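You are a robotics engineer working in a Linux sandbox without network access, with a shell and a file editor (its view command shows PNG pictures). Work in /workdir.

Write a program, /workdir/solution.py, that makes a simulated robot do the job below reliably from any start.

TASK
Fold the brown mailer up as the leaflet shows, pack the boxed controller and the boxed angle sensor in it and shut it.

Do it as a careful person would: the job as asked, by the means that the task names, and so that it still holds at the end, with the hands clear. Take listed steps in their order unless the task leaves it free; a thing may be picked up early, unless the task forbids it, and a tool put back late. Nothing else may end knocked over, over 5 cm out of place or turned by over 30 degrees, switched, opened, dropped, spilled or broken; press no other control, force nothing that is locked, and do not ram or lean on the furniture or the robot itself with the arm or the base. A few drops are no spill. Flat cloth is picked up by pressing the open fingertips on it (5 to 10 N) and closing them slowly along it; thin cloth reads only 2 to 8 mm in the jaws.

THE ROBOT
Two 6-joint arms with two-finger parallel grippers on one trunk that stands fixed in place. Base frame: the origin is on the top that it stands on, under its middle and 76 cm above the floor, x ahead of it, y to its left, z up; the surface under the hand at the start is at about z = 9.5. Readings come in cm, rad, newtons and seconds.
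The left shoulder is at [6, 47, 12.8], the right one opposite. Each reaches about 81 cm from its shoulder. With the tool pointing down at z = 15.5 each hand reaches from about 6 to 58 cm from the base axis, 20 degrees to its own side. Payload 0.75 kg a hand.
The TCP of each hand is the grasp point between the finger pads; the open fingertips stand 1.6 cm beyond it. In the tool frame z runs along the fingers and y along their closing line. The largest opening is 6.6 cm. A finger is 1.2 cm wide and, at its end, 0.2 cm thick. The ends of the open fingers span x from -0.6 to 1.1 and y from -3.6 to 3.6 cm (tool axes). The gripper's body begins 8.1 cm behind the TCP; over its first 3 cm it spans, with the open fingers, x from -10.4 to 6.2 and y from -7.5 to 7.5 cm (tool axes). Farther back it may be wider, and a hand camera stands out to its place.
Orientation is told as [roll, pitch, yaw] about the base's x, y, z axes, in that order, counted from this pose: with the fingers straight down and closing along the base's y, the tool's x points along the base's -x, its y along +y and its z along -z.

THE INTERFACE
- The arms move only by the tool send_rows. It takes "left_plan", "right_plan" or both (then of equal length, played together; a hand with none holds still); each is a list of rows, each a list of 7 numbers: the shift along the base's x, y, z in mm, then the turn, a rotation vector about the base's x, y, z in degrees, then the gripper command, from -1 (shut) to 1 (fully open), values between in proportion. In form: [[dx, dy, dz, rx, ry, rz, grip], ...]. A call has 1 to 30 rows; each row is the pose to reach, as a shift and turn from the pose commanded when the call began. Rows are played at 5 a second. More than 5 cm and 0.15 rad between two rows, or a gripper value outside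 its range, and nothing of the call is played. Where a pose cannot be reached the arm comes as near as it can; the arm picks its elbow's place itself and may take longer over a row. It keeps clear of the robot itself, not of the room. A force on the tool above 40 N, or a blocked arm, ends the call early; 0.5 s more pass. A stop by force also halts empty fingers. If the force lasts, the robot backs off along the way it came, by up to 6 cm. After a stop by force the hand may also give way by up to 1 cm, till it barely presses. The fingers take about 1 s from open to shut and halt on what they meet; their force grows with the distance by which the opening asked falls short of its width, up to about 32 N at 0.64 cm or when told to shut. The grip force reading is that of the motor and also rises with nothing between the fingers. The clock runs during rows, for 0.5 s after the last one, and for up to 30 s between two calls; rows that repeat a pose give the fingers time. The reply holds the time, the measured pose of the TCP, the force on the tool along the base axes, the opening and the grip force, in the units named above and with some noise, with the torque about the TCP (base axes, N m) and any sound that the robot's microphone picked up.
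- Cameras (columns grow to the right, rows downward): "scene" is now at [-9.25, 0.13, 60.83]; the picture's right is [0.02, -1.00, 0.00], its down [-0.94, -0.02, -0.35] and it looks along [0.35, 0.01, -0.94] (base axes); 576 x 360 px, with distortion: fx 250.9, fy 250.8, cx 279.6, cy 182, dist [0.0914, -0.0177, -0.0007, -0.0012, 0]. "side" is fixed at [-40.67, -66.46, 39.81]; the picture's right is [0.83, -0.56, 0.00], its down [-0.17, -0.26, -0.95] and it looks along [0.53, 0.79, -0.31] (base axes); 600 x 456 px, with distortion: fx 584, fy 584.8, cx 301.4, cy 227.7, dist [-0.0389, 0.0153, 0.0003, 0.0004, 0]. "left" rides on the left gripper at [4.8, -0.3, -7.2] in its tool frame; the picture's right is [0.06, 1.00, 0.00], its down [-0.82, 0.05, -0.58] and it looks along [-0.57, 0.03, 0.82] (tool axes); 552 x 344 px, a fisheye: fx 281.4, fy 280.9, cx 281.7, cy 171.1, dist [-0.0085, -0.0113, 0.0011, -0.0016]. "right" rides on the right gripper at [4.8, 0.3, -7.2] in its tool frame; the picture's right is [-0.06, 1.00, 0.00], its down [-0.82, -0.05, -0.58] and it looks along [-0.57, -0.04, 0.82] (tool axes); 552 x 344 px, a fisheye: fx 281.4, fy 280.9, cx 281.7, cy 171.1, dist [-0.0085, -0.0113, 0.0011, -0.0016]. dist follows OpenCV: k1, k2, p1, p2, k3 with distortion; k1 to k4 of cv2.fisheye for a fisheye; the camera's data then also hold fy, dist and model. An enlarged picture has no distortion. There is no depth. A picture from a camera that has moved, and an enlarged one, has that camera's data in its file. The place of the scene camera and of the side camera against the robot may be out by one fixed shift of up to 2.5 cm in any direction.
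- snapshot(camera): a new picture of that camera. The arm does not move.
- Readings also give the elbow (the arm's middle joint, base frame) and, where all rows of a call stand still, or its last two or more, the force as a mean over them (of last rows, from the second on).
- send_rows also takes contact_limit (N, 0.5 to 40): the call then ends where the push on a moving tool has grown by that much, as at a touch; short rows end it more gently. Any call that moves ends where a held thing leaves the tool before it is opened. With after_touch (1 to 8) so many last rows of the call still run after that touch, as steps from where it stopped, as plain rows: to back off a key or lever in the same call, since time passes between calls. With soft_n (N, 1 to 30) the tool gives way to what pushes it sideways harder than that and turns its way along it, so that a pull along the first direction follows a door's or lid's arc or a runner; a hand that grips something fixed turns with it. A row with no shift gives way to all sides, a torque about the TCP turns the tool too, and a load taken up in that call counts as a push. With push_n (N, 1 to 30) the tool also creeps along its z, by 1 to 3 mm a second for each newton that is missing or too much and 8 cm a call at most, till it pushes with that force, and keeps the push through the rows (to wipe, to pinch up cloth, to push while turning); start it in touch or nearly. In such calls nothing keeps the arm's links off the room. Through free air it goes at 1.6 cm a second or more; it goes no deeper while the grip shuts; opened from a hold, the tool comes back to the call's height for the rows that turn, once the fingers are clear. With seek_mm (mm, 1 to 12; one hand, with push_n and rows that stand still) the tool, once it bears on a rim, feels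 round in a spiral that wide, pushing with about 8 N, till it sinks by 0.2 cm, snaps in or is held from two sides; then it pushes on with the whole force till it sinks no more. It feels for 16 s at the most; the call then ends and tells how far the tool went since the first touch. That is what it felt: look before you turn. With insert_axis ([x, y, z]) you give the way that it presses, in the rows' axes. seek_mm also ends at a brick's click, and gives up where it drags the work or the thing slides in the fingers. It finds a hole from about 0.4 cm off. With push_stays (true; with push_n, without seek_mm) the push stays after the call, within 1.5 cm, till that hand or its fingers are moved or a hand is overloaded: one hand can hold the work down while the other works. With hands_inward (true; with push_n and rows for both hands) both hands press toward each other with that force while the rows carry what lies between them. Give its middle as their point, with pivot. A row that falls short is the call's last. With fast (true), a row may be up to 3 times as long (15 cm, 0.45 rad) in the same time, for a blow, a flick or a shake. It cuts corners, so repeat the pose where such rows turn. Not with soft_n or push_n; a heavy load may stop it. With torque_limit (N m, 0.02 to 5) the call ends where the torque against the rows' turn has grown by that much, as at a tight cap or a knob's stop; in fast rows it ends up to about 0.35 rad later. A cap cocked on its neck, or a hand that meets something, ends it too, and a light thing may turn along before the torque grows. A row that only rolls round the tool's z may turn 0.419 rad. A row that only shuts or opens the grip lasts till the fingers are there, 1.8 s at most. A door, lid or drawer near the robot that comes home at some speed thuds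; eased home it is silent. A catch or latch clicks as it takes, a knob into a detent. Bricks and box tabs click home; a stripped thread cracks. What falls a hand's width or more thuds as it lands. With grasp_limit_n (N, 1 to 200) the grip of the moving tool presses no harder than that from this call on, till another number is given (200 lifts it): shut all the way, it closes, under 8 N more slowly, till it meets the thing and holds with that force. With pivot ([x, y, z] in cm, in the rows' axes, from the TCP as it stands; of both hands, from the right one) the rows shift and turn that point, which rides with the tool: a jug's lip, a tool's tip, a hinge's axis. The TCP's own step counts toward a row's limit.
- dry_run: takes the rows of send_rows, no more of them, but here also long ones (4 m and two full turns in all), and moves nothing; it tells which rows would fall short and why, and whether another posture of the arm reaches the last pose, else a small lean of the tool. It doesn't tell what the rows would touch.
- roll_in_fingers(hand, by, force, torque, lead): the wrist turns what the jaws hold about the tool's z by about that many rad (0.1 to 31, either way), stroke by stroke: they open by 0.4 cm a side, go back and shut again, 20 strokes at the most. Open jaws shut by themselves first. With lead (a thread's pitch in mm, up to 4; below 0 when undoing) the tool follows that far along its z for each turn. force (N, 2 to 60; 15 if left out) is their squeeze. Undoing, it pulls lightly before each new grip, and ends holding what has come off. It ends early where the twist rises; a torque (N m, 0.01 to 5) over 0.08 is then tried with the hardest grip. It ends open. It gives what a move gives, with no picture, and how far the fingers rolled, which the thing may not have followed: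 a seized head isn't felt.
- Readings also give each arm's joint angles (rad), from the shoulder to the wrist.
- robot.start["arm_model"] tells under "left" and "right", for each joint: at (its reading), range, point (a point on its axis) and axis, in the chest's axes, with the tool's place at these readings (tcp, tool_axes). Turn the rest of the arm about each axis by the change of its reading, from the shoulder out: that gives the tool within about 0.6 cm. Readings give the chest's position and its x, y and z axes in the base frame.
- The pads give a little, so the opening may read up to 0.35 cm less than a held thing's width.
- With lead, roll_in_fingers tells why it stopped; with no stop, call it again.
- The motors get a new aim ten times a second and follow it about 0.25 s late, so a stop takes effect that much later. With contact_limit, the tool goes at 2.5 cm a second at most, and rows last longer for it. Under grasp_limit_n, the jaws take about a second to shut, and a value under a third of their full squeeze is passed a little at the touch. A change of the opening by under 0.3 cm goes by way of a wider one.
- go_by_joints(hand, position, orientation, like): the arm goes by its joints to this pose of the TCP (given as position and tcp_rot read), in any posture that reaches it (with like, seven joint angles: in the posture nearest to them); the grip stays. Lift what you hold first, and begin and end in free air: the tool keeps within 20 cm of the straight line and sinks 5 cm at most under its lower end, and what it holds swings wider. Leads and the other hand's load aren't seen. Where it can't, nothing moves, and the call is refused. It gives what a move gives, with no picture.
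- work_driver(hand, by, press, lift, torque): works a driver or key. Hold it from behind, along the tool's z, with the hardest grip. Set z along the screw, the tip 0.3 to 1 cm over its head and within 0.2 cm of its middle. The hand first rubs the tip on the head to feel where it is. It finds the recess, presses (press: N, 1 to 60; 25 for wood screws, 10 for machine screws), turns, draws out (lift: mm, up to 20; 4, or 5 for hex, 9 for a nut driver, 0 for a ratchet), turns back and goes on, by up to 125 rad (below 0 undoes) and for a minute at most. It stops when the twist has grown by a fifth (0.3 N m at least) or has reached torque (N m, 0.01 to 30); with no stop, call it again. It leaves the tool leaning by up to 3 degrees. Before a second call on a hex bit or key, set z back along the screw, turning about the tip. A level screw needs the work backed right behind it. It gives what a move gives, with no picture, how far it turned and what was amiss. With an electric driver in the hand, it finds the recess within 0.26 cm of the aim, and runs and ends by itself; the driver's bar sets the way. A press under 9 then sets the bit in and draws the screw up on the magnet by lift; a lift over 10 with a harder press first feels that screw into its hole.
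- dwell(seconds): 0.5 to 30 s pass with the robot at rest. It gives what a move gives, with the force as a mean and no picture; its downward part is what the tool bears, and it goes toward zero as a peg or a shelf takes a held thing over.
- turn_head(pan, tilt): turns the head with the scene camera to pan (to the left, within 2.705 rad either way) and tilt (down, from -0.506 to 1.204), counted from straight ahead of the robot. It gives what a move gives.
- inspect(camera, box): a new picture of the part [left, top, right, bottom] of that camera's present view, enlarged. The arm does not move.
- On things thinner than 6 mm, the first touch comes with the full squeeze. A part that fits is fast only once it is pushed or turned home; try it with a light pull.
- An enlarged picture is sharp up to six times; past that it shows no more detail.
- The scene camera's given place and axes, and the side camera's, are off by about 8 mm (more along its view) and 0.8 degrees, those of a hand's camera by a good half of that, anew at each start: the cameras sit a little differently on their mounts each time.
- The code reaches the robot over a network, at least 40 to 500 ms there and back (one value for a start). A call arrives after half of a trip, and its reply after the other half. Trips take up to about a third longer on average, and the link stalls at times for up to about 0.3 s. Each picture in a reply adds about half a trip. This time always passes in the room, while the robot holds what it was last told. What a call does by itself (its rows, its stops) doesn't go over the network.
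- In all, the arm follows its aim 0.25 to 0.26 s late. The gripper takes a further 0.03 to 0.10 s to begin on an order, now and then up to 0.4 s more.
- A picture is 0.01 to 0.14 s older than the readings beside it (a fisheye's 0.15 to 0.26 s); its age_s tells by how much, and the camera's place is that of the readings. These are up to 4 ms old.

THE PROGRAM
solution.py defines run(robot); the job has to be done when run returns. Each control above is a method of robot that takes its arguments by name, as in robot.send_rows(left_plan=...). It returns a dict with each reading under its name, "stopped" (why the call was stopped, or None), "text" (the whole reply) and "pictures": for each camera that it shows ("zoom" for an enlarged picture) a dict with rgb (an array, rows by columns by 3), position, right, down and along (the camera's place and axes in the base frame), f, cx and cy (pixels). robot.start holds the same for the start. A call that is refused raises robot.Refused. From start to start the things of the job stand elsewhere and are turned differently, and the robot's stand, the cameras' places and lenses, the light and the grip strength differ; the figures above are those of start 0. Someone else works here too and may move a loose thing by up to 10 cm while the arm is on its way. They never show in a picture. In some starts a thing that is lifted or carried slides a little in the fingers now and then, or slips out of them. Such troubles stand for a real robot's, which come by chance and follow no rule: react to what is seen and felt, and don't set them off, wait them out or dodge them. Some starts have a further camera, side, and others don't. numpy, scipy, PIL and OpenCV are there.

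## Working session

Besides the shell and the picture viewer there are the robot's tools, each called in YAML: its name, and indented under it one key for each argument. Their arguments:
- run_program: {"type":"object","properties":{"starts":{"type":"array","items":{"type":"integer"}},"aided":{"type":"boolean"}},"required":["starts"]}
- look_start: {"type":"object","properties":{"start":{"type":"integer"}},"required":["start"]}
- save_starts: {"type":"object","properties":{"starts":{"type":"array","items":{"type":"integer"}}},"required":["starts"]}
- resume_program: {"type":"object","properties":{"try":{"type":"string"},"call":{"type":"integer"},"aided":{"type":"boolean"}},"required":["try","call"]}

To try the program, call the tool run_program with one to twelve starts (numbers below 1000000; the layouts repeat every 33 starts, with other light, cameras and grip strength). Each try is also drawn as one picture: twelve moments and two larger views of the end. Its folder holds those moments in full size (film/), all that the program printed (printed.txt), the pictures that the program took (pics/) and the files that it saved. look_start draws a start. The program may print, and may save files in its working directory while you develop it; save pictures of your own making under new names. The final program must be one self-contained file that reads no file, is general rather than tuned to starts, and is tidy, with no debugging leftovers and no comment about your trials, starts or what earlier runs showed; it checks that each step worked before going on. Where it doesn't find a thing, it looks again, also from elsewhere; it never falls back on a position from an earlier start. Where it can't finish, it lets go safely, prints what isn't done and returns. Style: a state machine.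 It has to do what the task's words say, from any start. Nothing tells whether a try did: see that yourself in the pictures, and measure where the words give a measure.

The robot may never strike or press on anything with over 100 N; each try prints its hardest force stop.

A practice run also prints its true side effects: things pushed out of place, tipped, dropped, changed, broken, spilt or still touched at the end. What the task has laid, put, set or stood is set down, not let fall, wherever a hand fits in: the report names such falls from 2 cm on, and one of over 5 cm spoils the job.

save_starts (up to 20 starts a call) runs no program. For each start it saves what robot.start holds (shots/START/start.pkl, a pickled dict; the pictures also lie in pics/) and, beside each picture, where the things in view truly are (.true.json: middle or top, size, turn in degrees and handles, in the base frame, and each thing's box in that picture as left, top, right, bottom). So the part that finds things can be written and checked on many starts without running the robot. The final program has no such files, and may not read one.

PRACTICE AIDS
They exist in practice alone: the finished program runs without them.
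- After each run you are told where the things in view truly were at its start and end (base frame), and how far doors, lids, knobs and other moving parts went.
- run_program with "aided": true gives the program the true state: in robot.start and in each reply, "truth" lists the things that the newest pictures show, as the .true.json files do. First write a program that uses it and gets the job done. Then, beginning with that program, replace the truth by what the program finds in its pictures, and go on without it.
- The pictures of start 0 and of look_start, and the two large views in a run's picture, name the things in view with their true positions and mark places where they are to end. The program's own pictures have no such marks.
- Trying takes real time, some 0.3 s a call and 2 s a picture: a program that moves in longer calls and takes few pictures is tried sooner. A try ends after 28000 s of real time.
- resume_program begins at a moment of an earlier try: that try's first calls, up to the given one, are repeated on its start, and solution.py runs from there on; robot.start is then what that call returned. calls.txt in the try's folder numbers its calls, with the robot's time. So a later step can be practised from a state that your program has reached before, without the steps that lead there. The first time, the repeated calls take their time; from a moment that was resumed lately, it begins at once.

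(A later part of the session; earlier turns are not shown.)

```bash
cd /workdir; cat dev/sim.py; cat dev/fr.py dev/tr.py dev/par.sh dev/lk.py dev/mont.py
```

```text
"""local replica: python3 dev/sim.py START [START...] runs solution.py, writes /tmp/sim/*.png"""
import sys,pickle,os,json,glob,time,itertools,copy
import numpy as np,mujoco,cv2
from scipy.spatial import ConvexHull
from scipy.spatial.transform import Rotation as Rot
sys.path.insert(0,'/workdir/dev')
from geo import *
exec(open('/workdir/dev/lib0.py').read().split('class Bot')[0]); exec(open('/workdir/dev/kin.py').read())
from cam import proj
EDGES=dict(enumerate([-7.8,-8.6,-8.8,-7.8,-7.4,-12.8,-7,-7.6,-6.8,-8.6,-12.2,-9.2,-12.2,-12.4,-8.2,-14.2,-8.2,-9,-10.6,-12.2,-9.2,-8.6,-8.6,-6.8,-7.2,-7.2,-8.6,-12.2,-8.6,-7.8,-8.6,-8.4,-7.2])); MY=1.2; LAY={11:(26,7),20:(26,7),24:(26,7),32:(26,7),15:(22,3),5:(23,-2),10:(23,-2),12:(23,-2),13:(23,-2),19:(23,-2),27:(23,-2)}
def S(a): return ' '.join('%.6g'%x for x in np.ravel(a))
def box(x,y,z): return np.array(list(itertools.product(x,y,z)),float)
def finger(s):
    return np.array([(c+x*w,s*y,z+.02) for z,c,w,ys in ((0,.42,.5,(0,.17)),(-2.62,.45,1.0,(0,1.3)),(-3.7,.4,1.5,(.3,1.9)),(-5.8,.3,2.4,(.48,2.5)),(-8.7,0,2.0,(.7,2.65))) for y in ys for x in(-1,1)])
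HAND={'rail':np.r_[box((-2.1,2.1),(-7.5,7.5),(-8.7,-11.5)),box((-3.3,3.3),(-2,2),(-11,-11.5))],'eye':box((2,6.2),(-.8,.8),(-8.7,-10.7)),
      'motor':box((-3.6,1.6),(-1.5,1.5),(-11.5,-15)),'d405':np.array([(x,y,z) for x,z in((-3.6,-12),(-3.6,-15),(-6.7,-15.3),(-10.9,-13.2),(-10,-10.6)) for y in(-2.3,2.3)])}
def ab(k): return ''.join(w[0] for w in k.split()).upper()+'i'*('wing' in k) if k in [p[0] for p in PANELS] else k.replace('left ','l').replace('right ','r').replace('finger','f').replace('boxed ','')
class Sim:
    class Refused(Exception): pass
    def __init__(s,n,pose=None,angles=None,seed=0,err=1):
        st=s.start=pickle.load(open('/workdir/shots/%d/start.pkl'%n,'rb')); T={}
        for f in glob.glob('/workdir/shots/%d/pics/*.true.json'%n):
            t=json.load(open(f)); T.update({x['name']:x for x in (t if isinstance(t,list) else t['things'])})
        s.L={}; s.meshes={}; s.n=n; s.frames=[]; s.hits={}
        def mesh(name,P,attr):
            s.meshes[name]=np.asarray(P,float)/100; return '<geom name="%s" type="mesh" mesh="%s" %s/>'%(name,name,attr)
        card='contype="1" conaffinity="3" density="225" friction="0.45" rgba=".75 .58 .38 1"'
        def slab(name,poly,o):
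            return mesh(name,[(u-o[0],v-o[1],z) for u,v in poly for z in(-.1,.1)],card)
        def kids(par,o):
            x=''
            for nm,p,piv,ax,poly in PANELS:
                if p!=par: continue
                P=np.array(poly); L=np.ptp(P[np.abs((P-piv)@[ax[1],ax[0]])<1e-6]@ax)/100
                x+='<body name="%s" pos="%s"><joint name="%s" axis="%s" stiffness="%g" damping="%g" frictionloss="%g" armature="2e-5" range="-1.2 %g"/>%s%s</body>'%(nm,S(np.r_[np.subtract(piv,o),0]/100),nm,S([*ax,0]),MY*L/.14,0.04*L,0.1*MY*L,1.9 if 'top' in nm else 3.05,slab(nm,poly,piv),kids(nm,piv)); s.L[nm]=L
            return x
        m=T['brown mailer']; c,yaw=(m['centre'],m['yaw']) if pose is None else (pose[:2],pose[2])
        w='<body name="floor" pos="%s" euler="0 0 %g"><freejoint/>%s%s</body>'%(S([c[0]/100,c[1]/100,.001]),np.radians(yaw),slab('floor',FLOOR,(0,0)),kids(None,(0,0)))
        for nm,col in (('boxed controller','.1 .1 .6'),('boxed angle sensor','.9 .8 .1')):
            t=T[nm]; h=np.array(t['size'])/2
            w+='<body name="%s" pos="%s" euler="0 0 %g"><freejoint/>%s</body>'%(nm,S(np.array([*t['centre'][:2],h[2]])/100),np.radians(t['yaw']),mesh(nm,box(*[(-a,a) for a in h]),'contype="1" conaffinity="3" density="600" friction="0.5" rgba="%s 1"'%col))
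        cyl=lambda a,b,r:np.array([np.array(p)+r*A(np.cos(t),np.sin(t),0) for p in(a,b) for t in np.arange(10)*np.pi/5])
        lg=LAY.get(n,(27,-2)); lf=EDGES[n]+45
        fx='contype="4" conaffinity="0" rgba=".3 .3 .4 1" margin="0" gap="0.01"'
        w+=mesh('postfoot',cyl((0,0,.4),(0,0,5),4.5),fx)+mesh('postclamp',cyl((0,0,5),(0,0,11),3.8),fx)+mesh('post',cyl((0,0,10),(-11,0,58),2.2),fx)
        w+=mesh('lbase',cyl((6,47,.4),(6,47,2),10),fx)+mesh('lbase2',cyl((6,47,2),(6,47,15),6.5),fx)+mesh('shelf',box((lg[0]-2,55),(-45,lg[1]+1),(8,9.5)),fx)+mesh('shelfleg',cyl((*lg,0),(*lg,8),1.2),fx)
        w+=mesh('leaflet',[(x,y,z) for x,z in((lf,0),(lf+12,26.5),(lf+19,0)) for y in(12,52)],fx)
        act=''
        for h in SH:
            sg=SG[h]; ar='contype="2" conaffinity="7" rgba=".25 .25 .25 1" mass="0.05"'
            rod=lambda a,b,r:np.array([np.array(p)+r*np.array(d) for p in(a,b) for d in np.r_[np.eye(3),-np.eye(3),box((-1,1),(-1,1),(-1,1))*.577]])
            J=lambda i,ax:'<joint name="%s%d" axis="%s" armature="%g" damping="%g"/>'%(h,i,S(ax),[.3,.5,.4,.05,.05,.02][i],[14,70,60,3,10,3][i])
            hand=''.join(mesh(h+' '+k,P,ar+' margin="0" gap="0.006"') for k,P in HAND.items())
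            for f in(1,-1): hand+='<body gravcomp="1"><joint name="%sf%d" type="slide" axis="0 %d 0" range="0 0.033" armature="0.3" damping="40"/>%s</body>'%(h,f,f,mesh(h+' finger%d'%f,finger(f),ar+' friction="0.9" priority="1" condim="4"'))
            w+=('<body gravcomp="1" pos="%s">%s<inertial pos="0 0 0" mass=".1" diaginertia="1e-3 1e-3 1e-3"/><body gravcomp="1">%s%s<body gravcomp="1" pos=".06 0 .3" euler="0 -1.570796 0">%s%s<body gravcomp="1" pos=".3 0 0">%s%s<body gravcomp="1">%s%s<body gravcomp="1" name="%s" pos=".216 0 0" euler="0 1.570796 0">%s%s</body></body></body></body></body></body>'
               %(S(SH[h]/100),J(0,[0,0,sg]),J(1,[0,1,0]),mesh(h+' upper',rod((0,0,12),(3,0,30),2.5),ar),J(2,[0,1,0]),mesh(h+' fore',rod((0,0,0),(20,0,0),2.5),ar),J(3,[sg,0,0]),mesh(h+' roll',rod((-9,0,0),(0,0,0),3),ar),J(4,[0,1,0]),mesh(h+' wrist',rod((0,0,0),(5,0,0),3.0),ar),h,J(5,[0,0,sg]),hand))
            act+=''.join('<position joint="%s%d" kp="%g"/>'%(h,i,k) for i,k in enumerate((140,700,600,30,100,30)))+''.join('<position joint="%sf%d" kp="5000" forcerange="-32 32"/>'%(h,f) for f in(1,-1))
        xml='<mujoco><compiler angle="radian" autolimits="true"/><option timestep="0.0025" integrator="implicitfast" cone="elliptic" impratio="10" noslip_iterations="0" tolerance="1e-6"><flag multiccd="enable"/></option><default><geom solref="0.005 1" solimp="0.98 0.995 0.001"/></default><asset>%s</asset><worldbody><geom name="table" type="box" size=".5 .8 .02" pos="EDGE 0 -.02" contype="3" conaffinity="3" friction="0.45"/>%s</worldbody><actuator>%s</actuator><equality>%s</equality></mujoco>'%(''.join('<mesh name="%s" vertex="%s"/>'%(k,S(v)) for k,v in s.meshes.items()),w,act,''.join('<weld name="w%s" body1="%s" body2="floor" active="false" solref="0.006 1" torquescale="1" solimp="0.95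 0.99 0.001"/><joint joint1="%sf1" joint2="%sf-1"/>'%(h,h,h,h) for h in SH))
        m=s.m=mujoco.MjModel.from_xml_string(xml.replace('EDGE',str(.5+EDGES.get(n,-11)/100))); d=s.d=mujoco.MjData(m)
        s.names=[p[0] for p in PANELS]; s.hq=np.array([m.joint(k).qposadr[0] for k in s.names]); s.hj=np.array([m.joint(k).id for k in s.names]); s.My=np.array([MY*s.L[k] for k in s.names])
        s.aq={h:np.array([m.joint('%s%d'%(h,i)).qposadr[0] for i in range(6)]) for h in SH}; s.ac={'left':0,'right':8}
        s.cmd={}; s.g={h:1. for h in SH}; s.qc={}; s.qp={}; s.lim={h:32 for h in SH}; s.r=dict(st); s.r['text']=''; s.rng=np.random.default_rng(seed*100+n)
        s.zero={}; s.mount={k:(s.rng.normal(0,.35*err*(2.5 if k=='scene' else 1),3),rv(np.radians(s.rng.normal(0,.4*err,3)))) for k in('left','right','scene')}; s.sound=''
        for h in SH:
            w=np.r_[0,0,0,np.radians(s.rng.normal(0,2.2*err,3))]; p,R=fk(h,ik(h,A(20,-15*SG[h],10),R0)); q=ik(h,p,R)
            Jm=np.array([(fk(h,q+1e-4*e)[0]-p)/1e-4 for e in np.eye(6)]).T; w[:3]=-np.linalg.solve(Jm[:,:3],Jm@w+s.rng.normal(0,.3*err,3)); s.zero[h]=w
            q=jq(st,h); d.qpos[s.aq[h]]=q+w; s.qc[h]=q.copy(); s.qp[h]=q.copy(); s.cmd[h]=fk(h,q)
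            for f in(1,-1): d.qpos[m.joint('%sf%d'%(h,f)).qposadr[0]]=.033
        for k,a in (angles or {}).items(): i=m.joint(k).qposadr[0]; d.qpos[i]=m.qpos_spring[i]=np.radians(a)
        s.hull={}
        for g in range(1,m.ngeom):
            k=m.geom_dataid[g]; V=m.mesh_vert[m.mesh_vertadr[k]:][:m.mesh_vertnum[k]].astype(float); H=ConvexHull(V); s.hull[g]=(V,H.simplices,H.equations)
        s.gn=[m.geom(g).name for g in range(m.ngeom)]; s.watch=np.array([[s.watched(a,b) for b in s.gn] for a in s.gn]); s.f1={h:m.joint(h+'f1').qposadr[0] for h in SH}
        s.own={h:np.array([k.startswith(h) and k not in s.names for k in s.gn]) for h in SH}
        s.Ff={h:np.zeros(3) for h in SH}; s.locked=set(); s.peak=0; s.step(0.05); st['truth']=s.truth()
    def crease(s):
        q=s.d.qpos[s.hq]; y=.14; r=s.m.qpos_spring[s.hq]; e=y+np.abs(r)*.82
        r=np.where(q-r>e,np.where(r>=0,.55*(q-y),q-e),r); r=np.minimum(r,q+np.minimum(e,.56))
        s.m.qpos_spring[s.hq]=r; s.m.jnt_stiffness[s.hj]=s.My/(y+np.abs(r)*.82)
    def play(s,h,qc):
        p,R,e,w=fk(h,s.qp[h],True); r=np.hypot(*(0.5*(p+w)-SH[h])[:2])
        c,w=A(0,0.5*r,4.5,-1.5,3,0)*1e-3,A(3,5+0.27*r,8.5,2.5,4,3)*1e-3
        s.qp[h]=np.clip(s.qp[h],qc+c-w,qc+c+w); return s.qp[h]
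    def step(s,T,to=None):
        m,d=s.m,s.d; n=max(1,int(round(T/0.02))); fr={h:s.qc[h].copy() for h in SH}
        for i in range(n):
            for h in SH:
                if to and h in to: s.qc[h]=fr[h]+(to[h]-fr[h])*(i+1)/n
                k=s.ac[h]; d.ctrl[k:k+6]=s.play(h,s.qc[h])+s.zero[h]; now=d.qpos[s.f1[h]]
                want=0.0165*(s.g[h]+1)-(0.007 if s.g[h]<-0.99 else 0); cur=d.ctrl[k+6] if d.time>0 else want
                d.ctrl[k+6:k+8]=max(cur+np.clip(want-cur,-.0007,.0007),now-(3 if d.eq_active[m.equality('w'+h).id] else s.lim[h])/5000); s.weld(h,want,now)
            for j in range(2):
                mujoco.mj_step(m,d,4); s.crease()
            for h in SH: s.Ff[h]=0.7*s.Ff[h]+0.3*s.force1(h)
            if i%5: continue
            a=s.angles()
            for sd in('left','right'):
                t=a[sd+' outer wall']+a[sd+' wall top']+a[sd+' inner wall']
                if t>250:
                    b=d.body(sd+' inner wall'); tip=b.xpos+b.xmat.reshape(3,3)@A(.0603*SG[sd],0,0); f=d.body('floor'); l=f.xmat.reshape(3,3).T@(tip-f.xpos); e=SG[sd]*.0763-l[0]
                    if abs(e)<.0015 and sd not in s.locked: s.locked.add(sd); s.sound='a click'
                    if sd in s.locked:
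                        for k,v in((' outer wall',90),(' wall top',90),(' inner wall',90)): jt=m.joint(sd+k); jt.range[:]=np.radians([v-2,v+2])
            G=d.contact.geom; D=d.contact.dist
            for j in np.nonzero(s.watch[G[:,0],G[:,1]])[0]:
                k=(s.gn[G[j,0]],s.gn[G[j,1]]); E=s.hits.setdefault(k,[])
                if not E or d.time-E[-1][2]>1.5: E.append([9,d.time,0])
                E[-1][0]=min(E[-1][0],D[j]*100); E[-1][2]=d.time
    def watched(s,a,b):
        isr=lambda x:x.split()[0] in SH and x not in s.names
        if not(isr(a) or isr(b)) or (isr(a) and isr(b) and a.split()[0]==b.split()[0]): return False
        if ('finger' in a or 'finger' in b) and not(isr(a) and isr(b)) and not any(x.startswith(('post','lbase','shelf','leaf')) for x in(a,b)): return False
        return not('left upper' in(a,b) and 'lbase2' in(a,b))
    def angles(s): return dict(zip(s.names,np.degrees(s.d.qpos[s.hq]).round(1)))
    def truth(s):
        o=[]
        for nm,b in(('brown mailer','floor'),('boxed controller',)*2,('boxed angle sensor',)*2):
            B=s.d.body(b); R=B.xmat.reshape(3,3)
            o.append(dict(name=nm,centre=(B.xpos*100).round(1).tolist(),yaw=round(float(np.degrees(np.arctan2(R[1,0],R[0,0]))),1),tilt=round(float(np.degrees(np.arccos(min(1,R[2,2])))))))
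        return o+[dict(name='brown mailer '+k,now=float(v)) for k,v in s.angles().items()]
    def force(s,h): return s.Ff[h]
    def weld(s,h,want,now):
        m,d=s.m,s.d; e=m.equality('w'+h).id
        if want>now-.001+(.0005 if d.eq_active[e] else 0) : d.eq_active[e]=0; return
        if d.eq_active[e] or now>.0017: return
        N=[{s.gn[a],s.gn[b]} for (a,b),x in zip(d.contact.geom,d.contact.dist) if x<0]
        for k in s.names:
            if {k,h+' finger1'} in N and {k,h+' finger-1'} in N:
                a,b=d.body(h),d.body(k); Ra,Rb=a.xmat.reshape(3,3),b.xmat.reshape(3,3); p=a.xpos-.008*Ra[:,2]
                if abs(Rb[:,2]@Ra[:,1])<.997: continue
                m.eq_obj2id[e]=b.id; m.eq_data[e,:3]=Rb.T@(p-b.xpos); m.eq_data[e,3:6]=Ra.T@(p-a.xpos); m.eq_data[e,6:10]=np.roll(Rot.from_matrix(Ra.T@Rb).as_quat(),1); d.eq_active[e]=1
    def pinch(s,h):
        if s.d.eq_active[s.m.equality('w'+h).id]: return True
        N=[(s.gn[a],s.gn[b]) for (a,b),x in zip(s.d.contact.geom,s.d.contact.dist) if x<0]
        return all(any(h+f in p and (p[0] in s.names or p[1] in s.names) for p in N) for f in(' finger1',' finger-1'))
    def force1(s,h):
        m,d=s.m,s.d; F=np.zeros(3); f=np.zeros(6)
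        G=d.contact.geom; sg=s.own[h][G[:,1]]*1.-s.own[h][G[:,0]]
        for i in np.nonzero(sg)[0]: mujoco.mj_contactForce(m,d,i,f); F+=sg[i]*d.contact.frame[i].reshape(3,3).T@f[:3]
        return F
    def out(s,stop=None,text=''):
        r=s.r; r['time_s']=round(s.d.time,2); r['stopped']=stop; r['text']=text+s.sound; s.sound=''; r['truth']=s.truth()
        for h in SH:
            q=s.d.qpos[s.aq[h]]-s.zero[h]; p,R=fk(h,q); F=s.force(h); s.peak=max(s.peak,np.linalg.norm(F))
            r[h+'_position']=p.round(2).tolist(); r[h+'_tcp_rot']=Rot.from_matrix(R@R0).as_euler('xyz').tolist(); r[h+'_joint angles']=np.insert(q,2,0).tolist()
            r[h+'_ft_force']=F.round(1).tolist(); r[h+'_torque']=[0,0,0]; r[h+'_grip_width']=round(200*s.d.qpos[s.m.joint(h+'f1').qposadr[0]],2); r[h+'_grip_width']=round(r[h+'_grip_width']+0.2*(r[h+'_grip_width']<.13 and s.pinch(h)),2); r[h+'_finger_force']=round(abs(s.d.actuator_force[s.ac[h]+6]),1)
        return dict(r)
    def go_by_joints(s,hand,position,orientation,like=None):
        p,R=np.array(position),Rot.from_euler('xyz',orientation).as_matrix()@R0; s.cmd[hand]=(p,R)
        q=ik(hand,p,R,s.qc[hand] if like is None else np.delete(like,2)); s.step(0.3+np.abs(q-s.qc[hand]).max()/1.5,{hand:q}); s.step(0.5); return s.out()
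    def send_rows(s,left_plan=None,right_plan=None,grasp_limit_n=None,push_n=None,fast=False,**k):
        P={h:np.array(pl,float) for h,pl in(('left',left_plan),('right',right_plan)) if pl is not None}; c0=dict(s.cmd)
        for h,a in P.items():
            if grasp_limit_n: s.lim[h]=min(32,grasp_limit_n)
            a=np.r_[np.zeros((1,7)),a]; Rs=[rv(np.radians(x[3:6])) for x in a]
            if len(a)>31 or np.linalg.norm(np.diff(a[:,:3],axis=0),axis=1).max()>(150 if fast else 50) or max(np.linalg.norm(logR(x@y.T)) for x,y in zip(Rs,Rs[1:]))>(.45 if fast else .15): raise s.Refused('row too long')
        stop=None; creep={h:0 for h in P}
        for i in range(len(next(iter(P.values())))):
            to={}
            for h,a in P.items():
                z=s.cmd[h][1][:,2]
                if push_n: f=-s.force(h)@z; creep[h]+=0.3 if f<0.3 else np.clip(0.02*(push_n+2-f),-.15,.15)
                s.cmd[h]=(c0[h][0]+a[i,:3]/10+creep[h]*z,rv(np.radians(a[i,3:6]))@c0[h][1]); to[h]=ik(h,*s.cmd[h],s.qc[h]); s.g[h]=a[i,6]
            s.step(max(0.2,max(np.abs(to[h]-s.qc[h]).max() for h in to)/2),to); s.snap()
            if max(np.linalg.norm(s.force(h)) for h in SH)>45:
                stop='force'
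                for h in P: s.qc[h]=s.d.qpos[s.aq[h]]-s.zero[h]; s.cmd[h]=fk(h,s.qc[h])
                break
        s.step(0.5); s.snap(); return s.out(stop)
    def snap(s):
        B=s.d.body('floor'); R=B.xmat.reshape(3,3); cs=sorted({'/'.join(ab(s.gn[g]) for g in G) for G,x in zip(s.d.contact.geom,s.d.contact.dist) if x<0 and 'table' not in (s.gn[G[0]],s.gn[G[1]])})
        s.frames.append((s.d.time,s.d.geom_xpos.copy(),s.d.geom_xmat.copy(),dict(o=B.xpos*100,yaw=np.degrees(np.arctan2(R[1,0],R[0,0])),tilt=np.degrees(np.arccos(min(1,R[2,2]))),a={ab(k):v for k,v in s.angles().items()},tip={h:(s.d.body(h).xpos+s.d.body(h).xmat.reshape(3,3)@A(.004,0,0)-B.xpos)@R*100 for h in SH},F={h:s.Ff[h]@R for h in SH},c=cs)))
    def turn_head(s,**k): s.step(0.5); return s.out()
    def dwell(s,seconds): s.step(min(seconds,1)); return s.out()
    def camera(s,name):
        c={k:v for k,v in s.start['pictures'][name].items() if k!='rgb'}; H,W=s.start['pictures'][name]['rgb'].shape[:2]; sh,ro=s.mount[name]
        if name=='scene': p,B=c['position'],np.stack([c['right'],c['down'],c['along']],1); return c,W,H,p+sh,B@ro
        mp=A(4.8,.3*SG[name],-7.2); mB=Rot.from_matrix([[-.06*SG[name],-.8167,-.574],[.9982,-.049*SG[name],-.0345*SG[name]],[0,-.575,.818]]).as_matrix(); q=s.d.qpos[s.aq[name]]
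        p,R=fk(name,q-s.zero[name]); c['position']=p+R@mp; c['right'],c['down'],c['along']=(R@mB).T; p,R=fk(name,q)
        return c,W,H,p+R@(mp+sh),R@mB@ro
    def render(s,c,W,H,p,B,name):
        u,v=np.meshgrid((np.arange(W)-c['cx'])/c['f'],(np.arange(H)-c['cy'])/c.get('fy',c['f'])); k=c.get('dist')
        if c.get('model')=='fisheye':
            r=np.hypot(u,v)+1e-9; t=r.copy()
            for i in range(5): t=r/np.polyval([*k[::-1],1],np.minimum(t,1.4)**2)
            D=np.stack([u/r*np.sin(t),v/r*np.sin(t),np.cos(t)],-1)
        else:
            if k is not None: u,v=cv2.undistortPoints(np.stack([u,v],-1).reshape(-1,1,2),np.eye(3),np.array(k)).reshape(H,W,2).transpose(2,0,1)
            D=np.stack([u,v,1+0*u],-1)
        D=(D@B.T).astype(np.float32); Zb=np.where(D[...,2]<-.01,-p[2]/np.minimum(D[...,2],-.01),1e3); on=(p[0]+Zb*D[...,0]>EDGES[s.n])&(Zb<500)
        im=np.where(on[...,None],A(182,176,168),A(135,130,124)); Zb=np.where(on,Zb,1e3); cc=dict(c,position=p,right=B[:,0],down=B[:,1],along=B[:,2])
        for g,(V,F,E) in s.hull.items():
            nm=s.gn[g]
            if nm in(name+' eye',name+' rail'): continue
            R=s.d.geom_xmat[g].reshape(3,3); o=s.d.geom_xpos[g]*100; Q=V@R.T*100+o; z=(Q-p)@B[:,2]
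            if z.max()<.3: continue
            x0,y0,x1,y1=0,0,W,H
            if z.min()>.3:
                uv=proj(cc,np.r_[Q,(Q[F[:,0]]+Q[F[:,1]])/2,(Q[F[:,1]]+Q[F[:,2]])/2,(Q[F[:,0]]+Q[F[:,2]])/2]); x0,y0=np.maximum(uv.min(0).astype(int)-8,0); x1,y1=np.minimum(uv.max(0).astype(int)+9,[W,H])
            elif nm not in s.names+['floor'] and 'finger' not in nm: continue
            if x1<=x0 or y1<=y0: continue
            E=np.unique(E.round(5),axis=0); N=(E[:,:3]@R.T).astype(np.float32); dd=(N@(p-o)+E[:,3]*100).astype(np.float32); den=D[y0:y1,x0:x1]@N.T; t=-dd/np.where(den==0,1e-9,den)
            te=np.where(den<0,t,-1e9); i=te.argmax(-1); te=te.max(-1); k=(te<np.where(den>0,t,1e9).min(-1))&(te>0)&(te<Zb[y0:y1,x0:x1])
            card=nm in s.names or nm=='floor'; col=A(172,132,90) if card else 200*s.m.geom_rgba[g,:3] if 'boxed' in nm else A(190,188,180) if nm in('leaflet','shelf') else A(45,44,42)
            sh=(0.72+0.28*N[:,2]+0.08*N[:,0])*(np.where(np.abs(N@s.d.xmat[s.m.geom_bodyid[g]].reshape(3,3)[:,2])<.5,.45,1) if card else 1)
            Zb[y0:y1,x0:x1][k]=te[k]; im[y0:y1,x0:x1][k]=sh[i[k]][:,None]*col
        return dict(c,rgb=np.clip(cv2.GaussianBlur(im,(0,0),.7)+s.rng.normal(0,1.5,im.shape),0,255).astype(np.uint8))
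    def snapshot(s,camera): return dict(pictures={camera:s.render(*s.camera(camera),camera)},truth=s.truth(),text='',stopped=None)
    def inspect(s,camera,box):
        c,W,H,p,B=s.camera(camera); k=min(W/(box[2]-box[0]),H/(box[3]-box[1])); z={a:c[a] for a in('position','right','down','along')}
        z.update(f=c['f']*k,cx=(c['cx']-box[0])*k,cy=(c['cy']-box[1])*k)
        return dict(pictures=dict(zoom=s.render(z,int((box[2]-box[0])*k),int((box[3]-box[1])*k),p,B,camera)),truth=s.truth(),text='',stopped=None)
    def draw(s,fr,az=-150,el=35,at=(6,17,6),scale=7.5,size=(360,300),bare=0):
        t,X,M=fr[:3]; a,e=np.radians([az,el]); al=-A(np.cos(e)*np.cos(a),np.cos(e)*np.sin(a),np.sin(e)); ri=np.cross(al,[0,0,1]); ri/=np.linalg.norm(ri); dn=np.cross(al,ri); B=np.stack([ri,dn,al],1)
        W,H=size; im=np.full((H,W,3),225,np.uint8); Z=np.full((H,W),1e9); ID=np.zeros((H,W),int); yy,xx=np.mgrid[:H,:W]
        for g,(V,F,E) in s.hull.items():
            nm=s.m.geom(g).name
            if nm in('shelf','leaflet','lbase2','shelfleg') or nm.split()[-1] in('upper','fore')+('post','postclamp','rail','d405','motor','wrist','roll','eye')*bare: continue
            R=M[g].reshape(3,3); P=((V@R.T+X[g])*100-at)@B*scale+[W/2,H/2,0]; N=E[:,:3]@R.T
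            for f,n in zip(F,N):
                nb=n@B
                if nb[2]>-0.02: continue
                p=P[f]; x0,y0=np.maximum(p[:,:2].min(0).astype(int),0); x1,y1=np.minimum(p[:,:2].max(0).astype(int)+2,[W,H])
                if x1<=x0 or y1<=y0: continue
                mk=np.zeros((y1-y0,x1-x0),np.uint8); cv2.fillConvexPoly(mk,((p[:,:2]-[x0,y0])*16).astype(np.int32),1,8,4)
                z=np.clip(p[0,2]-(nb[0]*(xx[y0:y1,x0:x1]-p[0,0])+nb[1]*(yy[y0:y1,x0:x1]-p[0,1]))/nb[2],p[:,2].min(),p[:,2].max()); k=(mk>0)&(z<Z[y0:y1,x0:x1])
                col=s.m.geom_rgba[g,:3]*(A(1.2,1.2,2) if nm.startswith('left') and nm not in s.names else A(2,1.2,1.2) if nm.startswith('right') and nm not in s.names else 1)
                Z[y0:y1,x0:x1][k]=z[k]; ID[y0:y1,x0:x1][k]=g; im[y0:y1,x0:x1][k]=np.clip(255*col*(0.75+0.45*n@A(-.3,-.45,.84)),0,255)
        im[1:,1:][(ID[1:,1:]!=ID[:-1,1:])|(ID[1:,1:]!=ID[1:,:-1])]=40
        cv2.putText(im,'%.1f'%t,(4,16),0,0.5,(200,0,0)); return im
    def film(s,times,name='/tmp/m.png',cols=4,views=(dict(),)):
        T=np.array([f[0] for f in s.frames]); ims=[s.draw(s.frames[np.abs(T-t).argmin()],**v) for t in times for v in views]
        while len(ims)%cols: ims.append(ims[0]*0)
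        cv2.imwrite(name,np.vstack([np.hstack(ims[i:i+cols]) for i in range(0,len(ims),cols)])[...,::-1])
    def report(s):
        print('start',s.n,'t %.0f'%s.d.time,'peak %.0f'%s.peak,s.truth()[0],' '.join('%s %.0f'%(''.join(w[0] for w in k.split()).upper()+'i'*('wing' in k),v) for k,v in s.angles().items() if abs(v)>2),s.locked)
        for k,v in s.hits.items(): print('  near','/'.join(k),'; '.join('%.1f @%.0f-%.0f'%tuple(e) for e in v))
def play(n,stop=None,resume=None,state=None,X=None,pre=None,**k):
    """resume: name of a state reached in the last replica run of this start (its last occurrence, or name:index)"""
    from build import build
    D='/tmp/sim/%d'%n; os.makedirs(D,exist_ok=True); os.chdir(D); build(STOP=stop,STATE=state,OUT=D+'/s.py',X=X); G={}; exec(compile(open(D+'/s.py').read(),D+'/s.py','exec'),G); s=Sim(n,**k); s.kept=[]
    if resume:
        K=pickle.load(open('kept.pkl','rb')); nm,_,j=resume.partition(':'); i=[i for i,x in enumerate(K) if x[1]==nm][int(j or -1)]; s.kept=K[:i]; s.restore(K[i][2]); G['RESUME']=lambda r:D+'/state.pkl'
    if pre: pre(s,G)
    s.t0=s.d.time; G['run'](s); pickle.dump(s.kept,open('kept.pkl','wb')); s.report(); return s
def _keep(s,t,name):
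    m,d=s.m,s.d; s.kept.append((t,name,copy.deepcopy((d.time,d.qpos,d.qvel,d.ctrl,m.qpos_spring,m.jnt_stiffness,m.jnt_range,s.cmd,s.g,s.qc,s.qp,s.lim,s.locked,d.eq_active,m.eq_data,m.eq_obj2id))))
def _restore(s,k):
    m,d=s.m,s.d; d.time,d.qpos[:],d.qvel[:],d.ctrl[:],m.qpos_spring[:],m.jnt_stiffness[:],m.jnt_range[:],s.cmd,s.g,s.qc,s.qp,s.lim,s.locked,d.eq_active[:],m.eq_data[:],m.eq_obj2id[:]=copy.deepcopy(k); mujoco.mj_forward(m,d); s.start=dict(s.out(),pictures=s.start['pictures'])
Sim.keep=_keep; Sim.restore=_restore
if __name__=='__main__':
    kw=dict(a.split('=') for a in sys.argv[1:] if '=' in a); view={k:eval(kw.pop(k)) for k in('az','el','at','scale') if k in kw}; T=kw.pop('t',None)
    for k in('seed','err'):
        if k in kw: kw[k]=eval(kw[k])
    for n in [a for a in sys.argv[1:] if '=' not in a]:
        t=time.time(); s=play(int(n),**kw); print(''.join(l[:190]+'\n' for l in open('log.txt').read().splitlines() if l.strip(' ~^') and not l.startswith(('    ','  File')) and 'Traceback' not in l and 'resumed' not in l),end=''); s.film(np.linspace(*(eval(T) if T else (s.t0,s.d.time)),13)[1:],views=(view,)); pickle.dump((s.frames),open('frames.pkl','wb')); print('%.0f s'%(time.time()-t))
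"""fr.py N t1,t2,.. [az= el= at= scale= az2= el2= c=] : frames of the last replica run -> /tmp/m.png"""
import sys,pickle
sys.path.insert(0,'/workdir/dev')
from sim import *
n=int(sys.argv[1]); s=Sim(n); s.frames=pickle.load(open('/tmp/sim/%d/frames.pkl'%n,'rb'))
kw={k:eval(v) for k,v in (a.split('=') for a in sys.argv[3:])}; c=kw.pop('c',3); v2={k[:-1]:kw.pop(k) for k in list(kw) if k.endswith('2')}
T=eval(sys.argv[2]) if ':' not in sys.argv[2] else np.linspace(*map(float,sys.argv[2].split(':')[:2]),int(sys.argv[2].split(':')[2]))
s.film(np.atleast_1d(T),cols=c,views=(kw,dict(kw,**v2)) if v2 else (kw,))
"""tr.py N t0 t1 step ANGLES [hand]"""
import sys,pickle,numpy as np
np.set_printoptions(precision=1,suppress=True,floatmode='fixed')
F=pickle.load(open('/tmp/sim/%s/frames.pkl'%sys.argv[1],'rb')); h=sys.argv[6] if len(sys.argv)>6 else 'left'
for f in [f for f in F if float(sys.argv[2])<=f[0]<=float(sys.argv[3])][::int(sys.argv[4])]:
    d=f[3]; print('%.1f'%f[0],d['o'],'%.0f t%.0f'%(d['yaw'],d['tilt']),' '.join('%s %.0f'%(k,d['a'][k]) for k in sys.argv[5].split(',')),'tip',d['tip'][h],'F',d['F'][h],' '.join(c for c in d['c'] if h[0]+'f' in c or 'f1' not in c and 'f-1' not in c))
#!/bin/bash
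# par.sh "18 15" args... : replica runs two at a time -> /tmp/oN
S=$1; shift; echo $S | tr ' ' '\n' | OMP_NUM_THREADS=1 OPENBLAS_NUM_THREADS=1 xargs -P2 -I{} sh -c "python3 /workdir/dev/sim.py {} $* > /tmp/o{} 2>&1"
for n in $S; do grep "^start\|near\|EXC\|Error" /tmp/o$n | cut -c1-330; done
"""lk.py DIR call [call...] [k=scale] [prior] : overlays of saved looks -> /tmp/m.png"""
import sys
exec(open('/workdir/dev/v.py').read())
def thaw(o):
    if isinstance(o,dict) and '__c' in o:
        x=object.__new__(globals()[o['__c']]); x.__dict__.update(thaw(o['d']))
        if o['__c']=='View':
            y=View(dict(position=x.position,right=x.axes[:,0],down=x.axes[:,1],along=x.axes[:,2],f=1,cx=0,cy=0,rgb=x.rgb)); x.layers=y.layers
        return x
    return {k:thaw(v) for k,v in o.items()} if isinstance(o,dict) else type(o)(thaw(v) for v in o) if isinstance(o,(list,tuple)) else o
def getlook(d,n):
    d=d if d.startswith('/') else '/tmp/sim/'+d if d.isdigit() else '/workdir/runs/'+d
    f=glob.glob(d+'/looks/%03d.pkl'%int(n))+glob.glob(d+'/looks_%03d.pkl'%int(n))+glob.glob(d+'/%03d.pkl'%int(n))
    return thaw(pickle.load(open(f[0],'rb')))
if __name__=='__main__':
    kw=dict(a.split('=') for a in sys.argv[2:] if '=' in a); ims=[]
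    for n in [a for a in sys.argv[2:] if a.isdigit()]:
        L=getlook(sys.argv[1],n)
        for v in L['views']:
            k=float(kw.get('w',460))/v.size[0]
            ims.append(cv2.resize(np.ascontiguousarray(v.rgb),None,fx=k,fy=k,interpolation=cv2.INTER_AREA) if 'raw' in sys.argv else overlay(L['prior' if 'prior' in sys.argv else 'found'],v,k,text=n))
    save(ims,min(len(ims),int(kw.get('c',2))))
import sys,glob
from PIL import Image, ImageDraw
def mont(files,cols,out,w=None):
    ims=[Image.open(f).convert('RGB') for f in files]
    if w: ims=[m.resize((w,int(m.size[1]*w/m.size[0])),Image.LANCZOS) for m in ims]
    W=max(m.size[0] for m in ims);H=max(m.size[1] for m in ims)
    M=Image.new('RGB',(W*cols,H*((len(ims)+cols-1)//cols)))
    for i,m in enumerate(ims):
        ImageDraw.Draw(m).text((3,3),files[i].split('/')[-1],fill=(255,0,0))
        M.paste(m,((i%cols)*W,(i//cols)*H))
    M.save(out)
if __name__=='__main__':
    mont(sys.argv[3:],int(sys.argv[1]),'/tmp/m.png',int(sys.argv[2]) or None)
```

```bash
cd /workdir; ls runs; ls start0/pics; ls shots | head -40
```

```text
003_start6
004_start1
005_start21
006_start21
007_start6
008_start18
009_start18
010_start18
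011_start18
012_start18
013_start18
014_start18
015_start18
016_start18
017_start18
018_start18
019_start18
020_start1
020_start18
020_start21
020_start6
021_start18
021_start6
022_start18
022_start21
022_start6
023_start0
024_start25
024_start6
025_start13
025_start16
025_start31
026_start1
026_start13
027_start13
028_start13
029_start13
030_start18
030_start6
031_start18
032_start18
032_start6
033_start11
033_start18
033_start6
034_start6
035_start6
036_start6
037_start6
038_start6
039_start6
040_start6
000_left.json
000_left.png
000_right.json
000_right.png
000_scene.json
000_scene.png
000_side.json
000_side.png
0
1
10
11
12
13
14
15
16
17
18
19
2
20
21
22
23
24
25
26
27
28
29
3
30
31
32
4
5
6
7
8
9
```

View /workdir/start0/pics/000_scene.png

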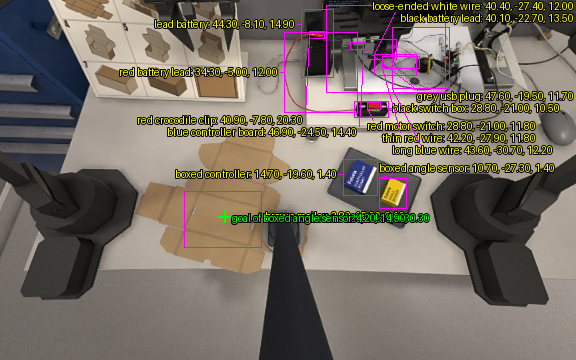

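```bash
cd /workdir; ls pics; ls runs/036_start6 runs/036_start6/pics | head -60; cat runs/036_start6/log.txt | cut -c1-220 | head -60; ls /tmp/*.py
```

```text
runs/036_start6:
calls.txt
film
film.png
log.txt
looks
pics
printed.txt
solution.py
state.pkl

runs/036_start6/pics:
172_scene.json
172_scene.png
175_left.json
175_left.png
176_scene.json
176_scene.png
178_left.json
178_left.png
179_scene.json
179_scene.png
181_left.json
181_left.png
182_scene.json
182_scene.png
184_left.json
184_left.png
185_scene.json
185_scene.png
187_left.json
187_left.png
188_scene.json
188_scene.png
190_left.json
190_left.png
191_scene.json
191_scene.png
193_left.json
193_left.png
194_scene.json
194_scene.png
196_left.json
196_left.png
197_scene.json
197_scene.png
199_left.json
199_left.png
200_scene.json
200_scene.png
202_left.json
202_left.png
203_scene.json
203_scene.png
205_left.json
205_left.png
206_scene.json
206_scene.png
265 #0 TEXT ['taken']
265 #141 resumed 264.9 exp
265 #141 STATE exp
266 #142 {'stopped': None, 'text': 'time_s: 266.5\nleft_position: [0.47, 18.1, 3.79]\nleft_tcp_rot: [-0.112, -0.002, -1.721]\nleft_ft_force: [1.4, -2.3, 0.9]\nleft_mean force: [0.99, -1.9, 1.64]\nleft_torque: [-0.08, -0.
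266 #142   start l tip [ 0.47 18.59  2.04] err [0.17 0.03 0.01] rot [ 0.02 -0.25 -0.3 ] F [ 0.9 -1.2  2.1] w 0.72
266 #142   start r tip [11.06 11.9   3.42] err [0.25 0.34 1.21] rot [ 1.29  0.14 -0.2 ] F [ 0.   0.8 -0.1] w 0.13
268 #143   0.9 l tip [ 0.44 18.6   2.01] err [ 0.14  0.04 -0.02] rot [-0.   -0.31 -0.19] F [ 0.  -0.3  0.7] w 0.88
268 #145   PEEK 0.9 ([8.3, 17.1, 0.2], -9.0, 1) LIW 101 LOW 90 LFE 89 LWT 79 FW 88 LBE 89 BW 61
270 #146   1.3 l tip [ 0.41 18.63  2.  ] err [ 0.1   0.08 -0.03] rot [ 0.03 -0.14 -0.19] F [-0.2 -1.6 -0.6] w 1.26
270 #148   PEEK 1.3 ([8.3, 17.1, 0.2], -9.0, 0) LIW 100 LOW 90 LFE 89 LWT 79 FW 88 LBE 89 BW 61
272 #149   2.0 l tip [ 0.4  18.74  2.02] err [ 0.09  0.18 -0.01] rot [ 0.24 -0.24 -0.18] F [ 0.3  0.  -0.1] w 1.99
272 #151   PEEK 2.0 ([8.3, 17.1, 0.2], -9.0, 0) LIW 100 LOW 90 LFE 89 LWT 79 FW 88 LBE 89 BW 61
274 #152   4.0 l tip [ 0.43 18.71  2.  ] err [ 0.12  0.15 -0.03] rot [ 0.11 -0.33 -0.24] F [-0.5 -2.2 -0.1] w 3.99
274 #154   PEEK 4.0 ([8.3, 17.1, 0.2], -9.0, 0) LIW 100 LOW 90 LFE 89 LWT 79 FW 88 LBE 89 BW 61
277 #157   PEEK free ([8.3, 17.0, 0.2], -8.0, 0) LIW 100 LOW 90 LFE 89 LWT 79 FW 88 LBE 89 BW 61 L 8
280 #158   0 l tip [ 0.57 18.3   6.67] err [ 0.14 -0.24  0.26] rot [-1.13  0.01 -0.08] F [ 1.4 -0.7  3.5] w 0.0
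280 #160   PEEK 0 ([8.3, 17.0, 0.2], -8.0, 0) LIW 98 LOW 90 LFE 89 LWT 81 FW 88 LBE 89 BW 61 L 8
281 #161 TEXT ['heard: click']
281 #161   0.3 l tip [ 0.54 18.25  6.51] err [ 0.11 -0.29  0.4 ] rot [-1.4   0.13  0.01] F [1.1 0.3 8.7] w 0.0
281 #163   PEEK 0.3 ([8.4, 17.0, 0.2], -8.0, 0) LIW 94 LOW 90 LFE 89 LWT 85 FW 88 LBE 89 BW 61 L 8
283 #164   0.6 l tip [ 0.53 18.25  6.45] err [ 0.1  -0.29  0.64] rot [-1.52  0.15  0.11] F [ 1.1  2.2 14.5] w 0.0
283 #166   PEEK 0.6 ([8.4, 17.0, 0.2], -8.0, 0) LIW 87 LOW 90 LFE 89 LWT 92 FW 88 LBE 89 BW 61 L 8
284 #167   0.9 l tip [ 0.53 18.23  6.43] err [ 0.1  -0.31  0.93] rot [-1.63  0.18  0.11] F [ 2.1  6.6 26. ] w 0.0
284 #169   PEEK 0.9 ([8.4, 17.0, 0.2], -8.0, 0) LIW 86 LOW 90 LFE 89 LWT 93 FW 88 LBE 89 BW 61 L 8
286 #170   1.2 l tip [ 0.52 18.21  6.42] err [ 0.09 -0.33  1.22] rot [-1.86  0.22  0.15] F [ 5.4  8.5 33.6] w 0.0
286 #172   PEEK 1.2 ([8.3, 17.0, 0.2], -8.0, 0) LIW 86 LOW 90 LFE 89 LWT 94 FW 88 LBE 89 BW 61 L 8
287 #175   PEEK end ([8.4, 17.0, 0.2], -8.0, 0) LIW 87 LOW 90 LFE 89 LWT 93 FW 88 LBE 89 BW 61 L 8
287 #175   end l tip [ 0.44 18.31  9.56] err [ 0.01 -0.22  0.16] rot [-0.95 -0.22  0.01] F [-0.3 -0.2 -2.3] w 0.0
287 #175   end r tip [11.08 11.89  3.42] err [0.27 0.33 1.21] rot [ 1.29  0.14 -0.08] F [ 0.2 -1.   0.7] w 0.13
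287 #175 END done cpu 41
/tmp/edge.py
/tmp/l.py
/tmp/t.py
/tmp/t1.py
/tmp/t2.py
/tmp/t3.py
/tmp/t4.py
/tmp/t5.py
/tmp/t6.py
/tmp/t7.py
/tmp/t8.py
/tmp/x.py
/tmp/x1.py
```

```bash
cd /workdir; ls runs/036_start6/film; python3 dev/mont.py 2 560 runs/036_start6/pics/205_left.png runs/036_start6/pics/206_scene.png; cat /tmp/x.py; cat runs/033_start6/log.txt | cut -c1-200
```

```text
00_240s.png
01_253s.png
02_269s.png
03_271s.png
04_272s.png
05_274s.png
06_280s.png
07_282s.png
08_283s.png
09_285s.png
10_288s.png
11_288s.png
_s=Job.survey
def sv(s):
    r=_s(s); SAY('edge',s.edge,'scene',s.eyes.scene_fix)
    for h in HANDS:
        SAY(h,np.degrees(s.hands[h].zero),s.eyes.mount[h])
        if hasattr(s.robot.r,'zero'): SAY(' true',np.degrees(s.robot.r.zero[h]),s.robot.r.mount[h][0])
    return r
Job.survey=sv
_p=Eyes.place_camera
def pc(s,*a):
    r=_p(s,*a); SAY('   place',r[2],'%.2f'%r[3],np.sqrt(np.diag(r[1]))); return r
Eyes.place_camera=pc
0 #0 STATE wake
7 #5 STATE survey
50 #26   look 387 0.95 at [10.29 20.63  0.1 ] yaw -81.5 err [0.09 0.33 0.  ] -0.5 tilt 0
50 #27 STATE bring_to_edge
57 #30   look 388 0.96 at [10.28 20.63  0.1 ] yaw -81.5 err [0.08 0.33 0.  ] -0.5 tilt 0
62 #32   press l tip [13.64 21.13  0.23] err [-0.1  -0.02  0.28] rot [-0.32 -0.02 -0.21] F [-2.3  3.5 22.2] w 0.0
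65 #33   dragged l tip [ 2.   18.27  0.27] err [ 0.15 -0.11  0.31] rot [-0.54 -0.07  0.18] F [3.2 3.4 5.5] w 0.0
68 #36   look 281 0.91 at [ 0.28 18.07  0.1 ] yaw -84.6 err [0.08 0.37 0.  ] -0.6 tilt 0
68 #36 STATE bring_to_edge
70 #39   look 295 0.92 at [ 0.27 18.07  0.1 ] yaw -84.6 err [0.07 0.37 0.  ] -0.6 tilt 0
75 #41   press l tip [ 3.91 18.21  0.25] err [ 0.15 -0.2   0.3 ] rot [-0.12 -0.11 -0.1 ] F [ 1.9  3.5 20. ] w 0.0
76 #42   dragged l tip [ 1.96 17.63  0.26] err [ 0.2  -0.16  0.3 ] rot [-0.36 -0.09 -0.09] F [2.5 3.9 3. ] w 0.0
79 #45   look 264 0.88 at [-1.09 17.61  0.1 ] yaw -84.8 err [0.11 0.41 0.  ] 0.2 tilt 0
79 #45 STATE bring_to_edge
79 #45 STATE fold_front
83 #48   look 359 0.93 at [-1.1  17.61  0.1 ] yaw -84.8 err [ 0.1   0.41 -0.  ] 0.2 tilt 0
95 #50   hold l tip [-8.59 19.68  2.54] err [-0.1  -0.27  0.14] rot [-0.14 -0.04 -0.  ] F [ 0.2  0.9 -0.5] w 0.69
98 #52   look 258 0.92 at [-0.71 17.31  0.35] yaw -84.4 err [ 0.09  0.41 -0.05] -0.4 tilt 3 FW 90/84
98 #52   hold l tip [-6.07 19.82  4.22] err [ 0.09 -0.08  0.08] rot [-0.26 -0.05 -0.04] F [-0.8 -1.2  0.3] w 0.19
119 #58   look 364 0.92 at [ 9.92 22.3   0.1 ] yaw 89.6 err [0.02 0.3  0.  ] -0.4 tilt 0 FW 67/67
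119 #58 STATE fold_back
129 #63   look 357 0.92 at [ 9.92 22.3   0.1 ] yaw 89.6 err [0.02 0.3  0.  ] -0.4 tilt 0 FW 67/67
133 #65   press r tip [8.36 5.88 0.13] err [0.06 0.06 0.64] rot [ 0.46 -0.13 -0.35] F [ 1.2 -0.1  5.8] w 0.0
144 #68   back over l tip [22.52 18.19  7.45] err [-0.17 -0.02 -0.08] rot [ 0.06  0.11 -0.01] F [-0.2 -1.1  2.7] w 0.03
144 #68   back over r tip [8.4  5.92 0.12] err [0.1  0.1  0.63] rot [ 0.5   0.25 -0.68] F [ 0.7 -1.9  7. ] w 0.0
156 #74   look 245 0.96 at [10.34 22.21  0.1 ] yaw 88.4 err [ 0.04  0.31 -0.  ] -0.6 tilt 0 FW 66 BW 70/70 L 7/9
156 #74 STATE turn_to_left_side
162 #77   look 301 0.93 at [10.34 22.2   0.1 ] yaw 88.4 err [ 0.04  0.3  -0.  ] -0.6 tilt 0 FW 66/67 BW 70 L 7/9
167 #79   hold l tip [16.27 25.31  2.79] err [-0.3   0.28 -0.29] rot [ 0.42  0.31 -0.17] F [-0.9  1.6  0.7] w 0.16
180 #83 STATE hold_for_side
187 #88   look 337 0.94 at [ 7.56 16.11  0.1 ] yaw -7.4 err [ 0.06  0.41 -0.  ] -0.4 tilt 0 FW 66/67 BW 66/65 L 8/9
192 #90   hold r tip [10.49  9.64  3.14] err [-0.24  0.14  0.06] rot [ 0.16 -0.08  0.02] F [-0.5 -5.2  0.3] w 0.17
195 #92   bear r tip [10.42 10.73  3.29] err [-0.18  0.24  1.05] rot [1.07 0.21 0.05] F [-1.4 -2.1 18.2] w 0.17
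195 #93   look 318 0.94 at [ 7.63 16.5   0.1 ] yaw -7.7 err [0.13 0.4  0.  ] 0.3 tilt 0 FW 82/82 BW 64/64 L 9/9
195 #93 STATE fold_ears
208 #97   ear l tip [ 1.98 15.89  1.47] err [-0.11  0.03 -0.08] rot [0.02 0.34 0.07] F [1.5 6.  0.7] w 3.54
208 #97   ear r tip [10.47 10.81  3.26] err [-0.13  0.32  1.02] rot [ 1.48  0.35 -0.27] F [-1.1 -3.7 13.5] w 0.12
211 #100   look 372 0.94 at [ 7.76 16.78  0.1 ] yaw -8.5 err [ 0.06  0.38 -0.  ] -0.5 tilt 0 FW 82/80 BW 64/64 L 9 LFE 69/81
220 #102   ear l tip [ 3.26 19.47  1.6 ] err [-0.05 -0.02 -0.39] rot [ 0.25  0.31 -0.09] F [-2.9 -2.3 -1.3] w 3.59
220 #102   ear r tip [10.52 10.83  3.26] err [-0.08  0.34  1.02] rot [ 1.53  0.35 -0.27] F [-0.8 -1.  12.2] w 0.12
224 #105   look 452 0.92 at [ 7.79 16.8   0.11] yaw -8.3 err [0.09 0.4  0.01] -0.3 tilt 0 FW 82/80 BW 63/63 L 9 LFE 69/81 LBE 79/78
224 #105 STATE raise_side
239 #110   up l tip [ 2.95 17.46 13.2 ] err [ 0.12 -0.05 -0.21] rot [ 0.37  0.16 -0.09] F [-2.7 -2.5  0.2] w 6.46
239 #110   up r tip [10.85 11.23  3.28] err [0.1  0.08 1.13] rot [ 0.99 -0.09 -0.  ] F [-0.1 -1.8 13.3] w 0.12
242 #113   look 420 0.92 at [ 8.14 17.11  0.1 ] yaw -8.6 err [0.04 0.31 0.  ] -0.6 tilt 0 FW 82/82 BW 61/61 L 9 LFE 69/81 LBE 79 LOW 42/41
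242 #113 STATE roll_side
244 #115   look 257 0.92 at [ 8.13 17.35  0.1 ] yaw -8.6 err [0.03 0.35 0.  ] -0.6 tilt 0 FW 90/89 BW 61/62 L 9 LFE 69/83 LBE 79 LOW 38/37
254 #117   rolled l tip [ 0.73 18.48  3.47] err [ 0.18 -0.02  0.5 ] rot [-0.58 -0.01 -0.24] F [ 0.9  4.6 17.6] w 1.56
254 #117   rolled r tip [10.99 11.94  3.24] err [0.18 0.38 1.03] rot [ 1.1   0.04 -0.18] F [ 0.  -3.1  9.3] w 0.12
256 #118   squeezed l tip [ 0.73 18.45  3.47] err [ 0.43 -0.09  0.61] rot [-1.29 -0.59 -0.23] F [ 2.3  2.8 14.7] w 1.55
256 #118   squeezed r tip [10.99 11.95  3.24] err [0.18 0.39 1.03] rot [ 1.1   0.04 -0.18] F [-1.1 -2.9  9.1] w 0.12
263 #122   hold l tip [ 0.68 18.44  3.47] err [ 0.39 -0.09  0.62] rot [-1.49 -0.43 -0.12] F [ 1.9  3.  15.4] w 1.52
263 #123   look 253 0.95 at [ 8.19 17.4   0.13] yaw -8.8 err [-0.01  0.3   0.03] 0.2 tilt 0 FW 90/84 BW 61/62 L 10/9 LFE 90/89 LBE 90/89 LOW 90/89 LWT 90/95 LIW 90/70
263 #123 END turn_to_right_side cpu 318
```

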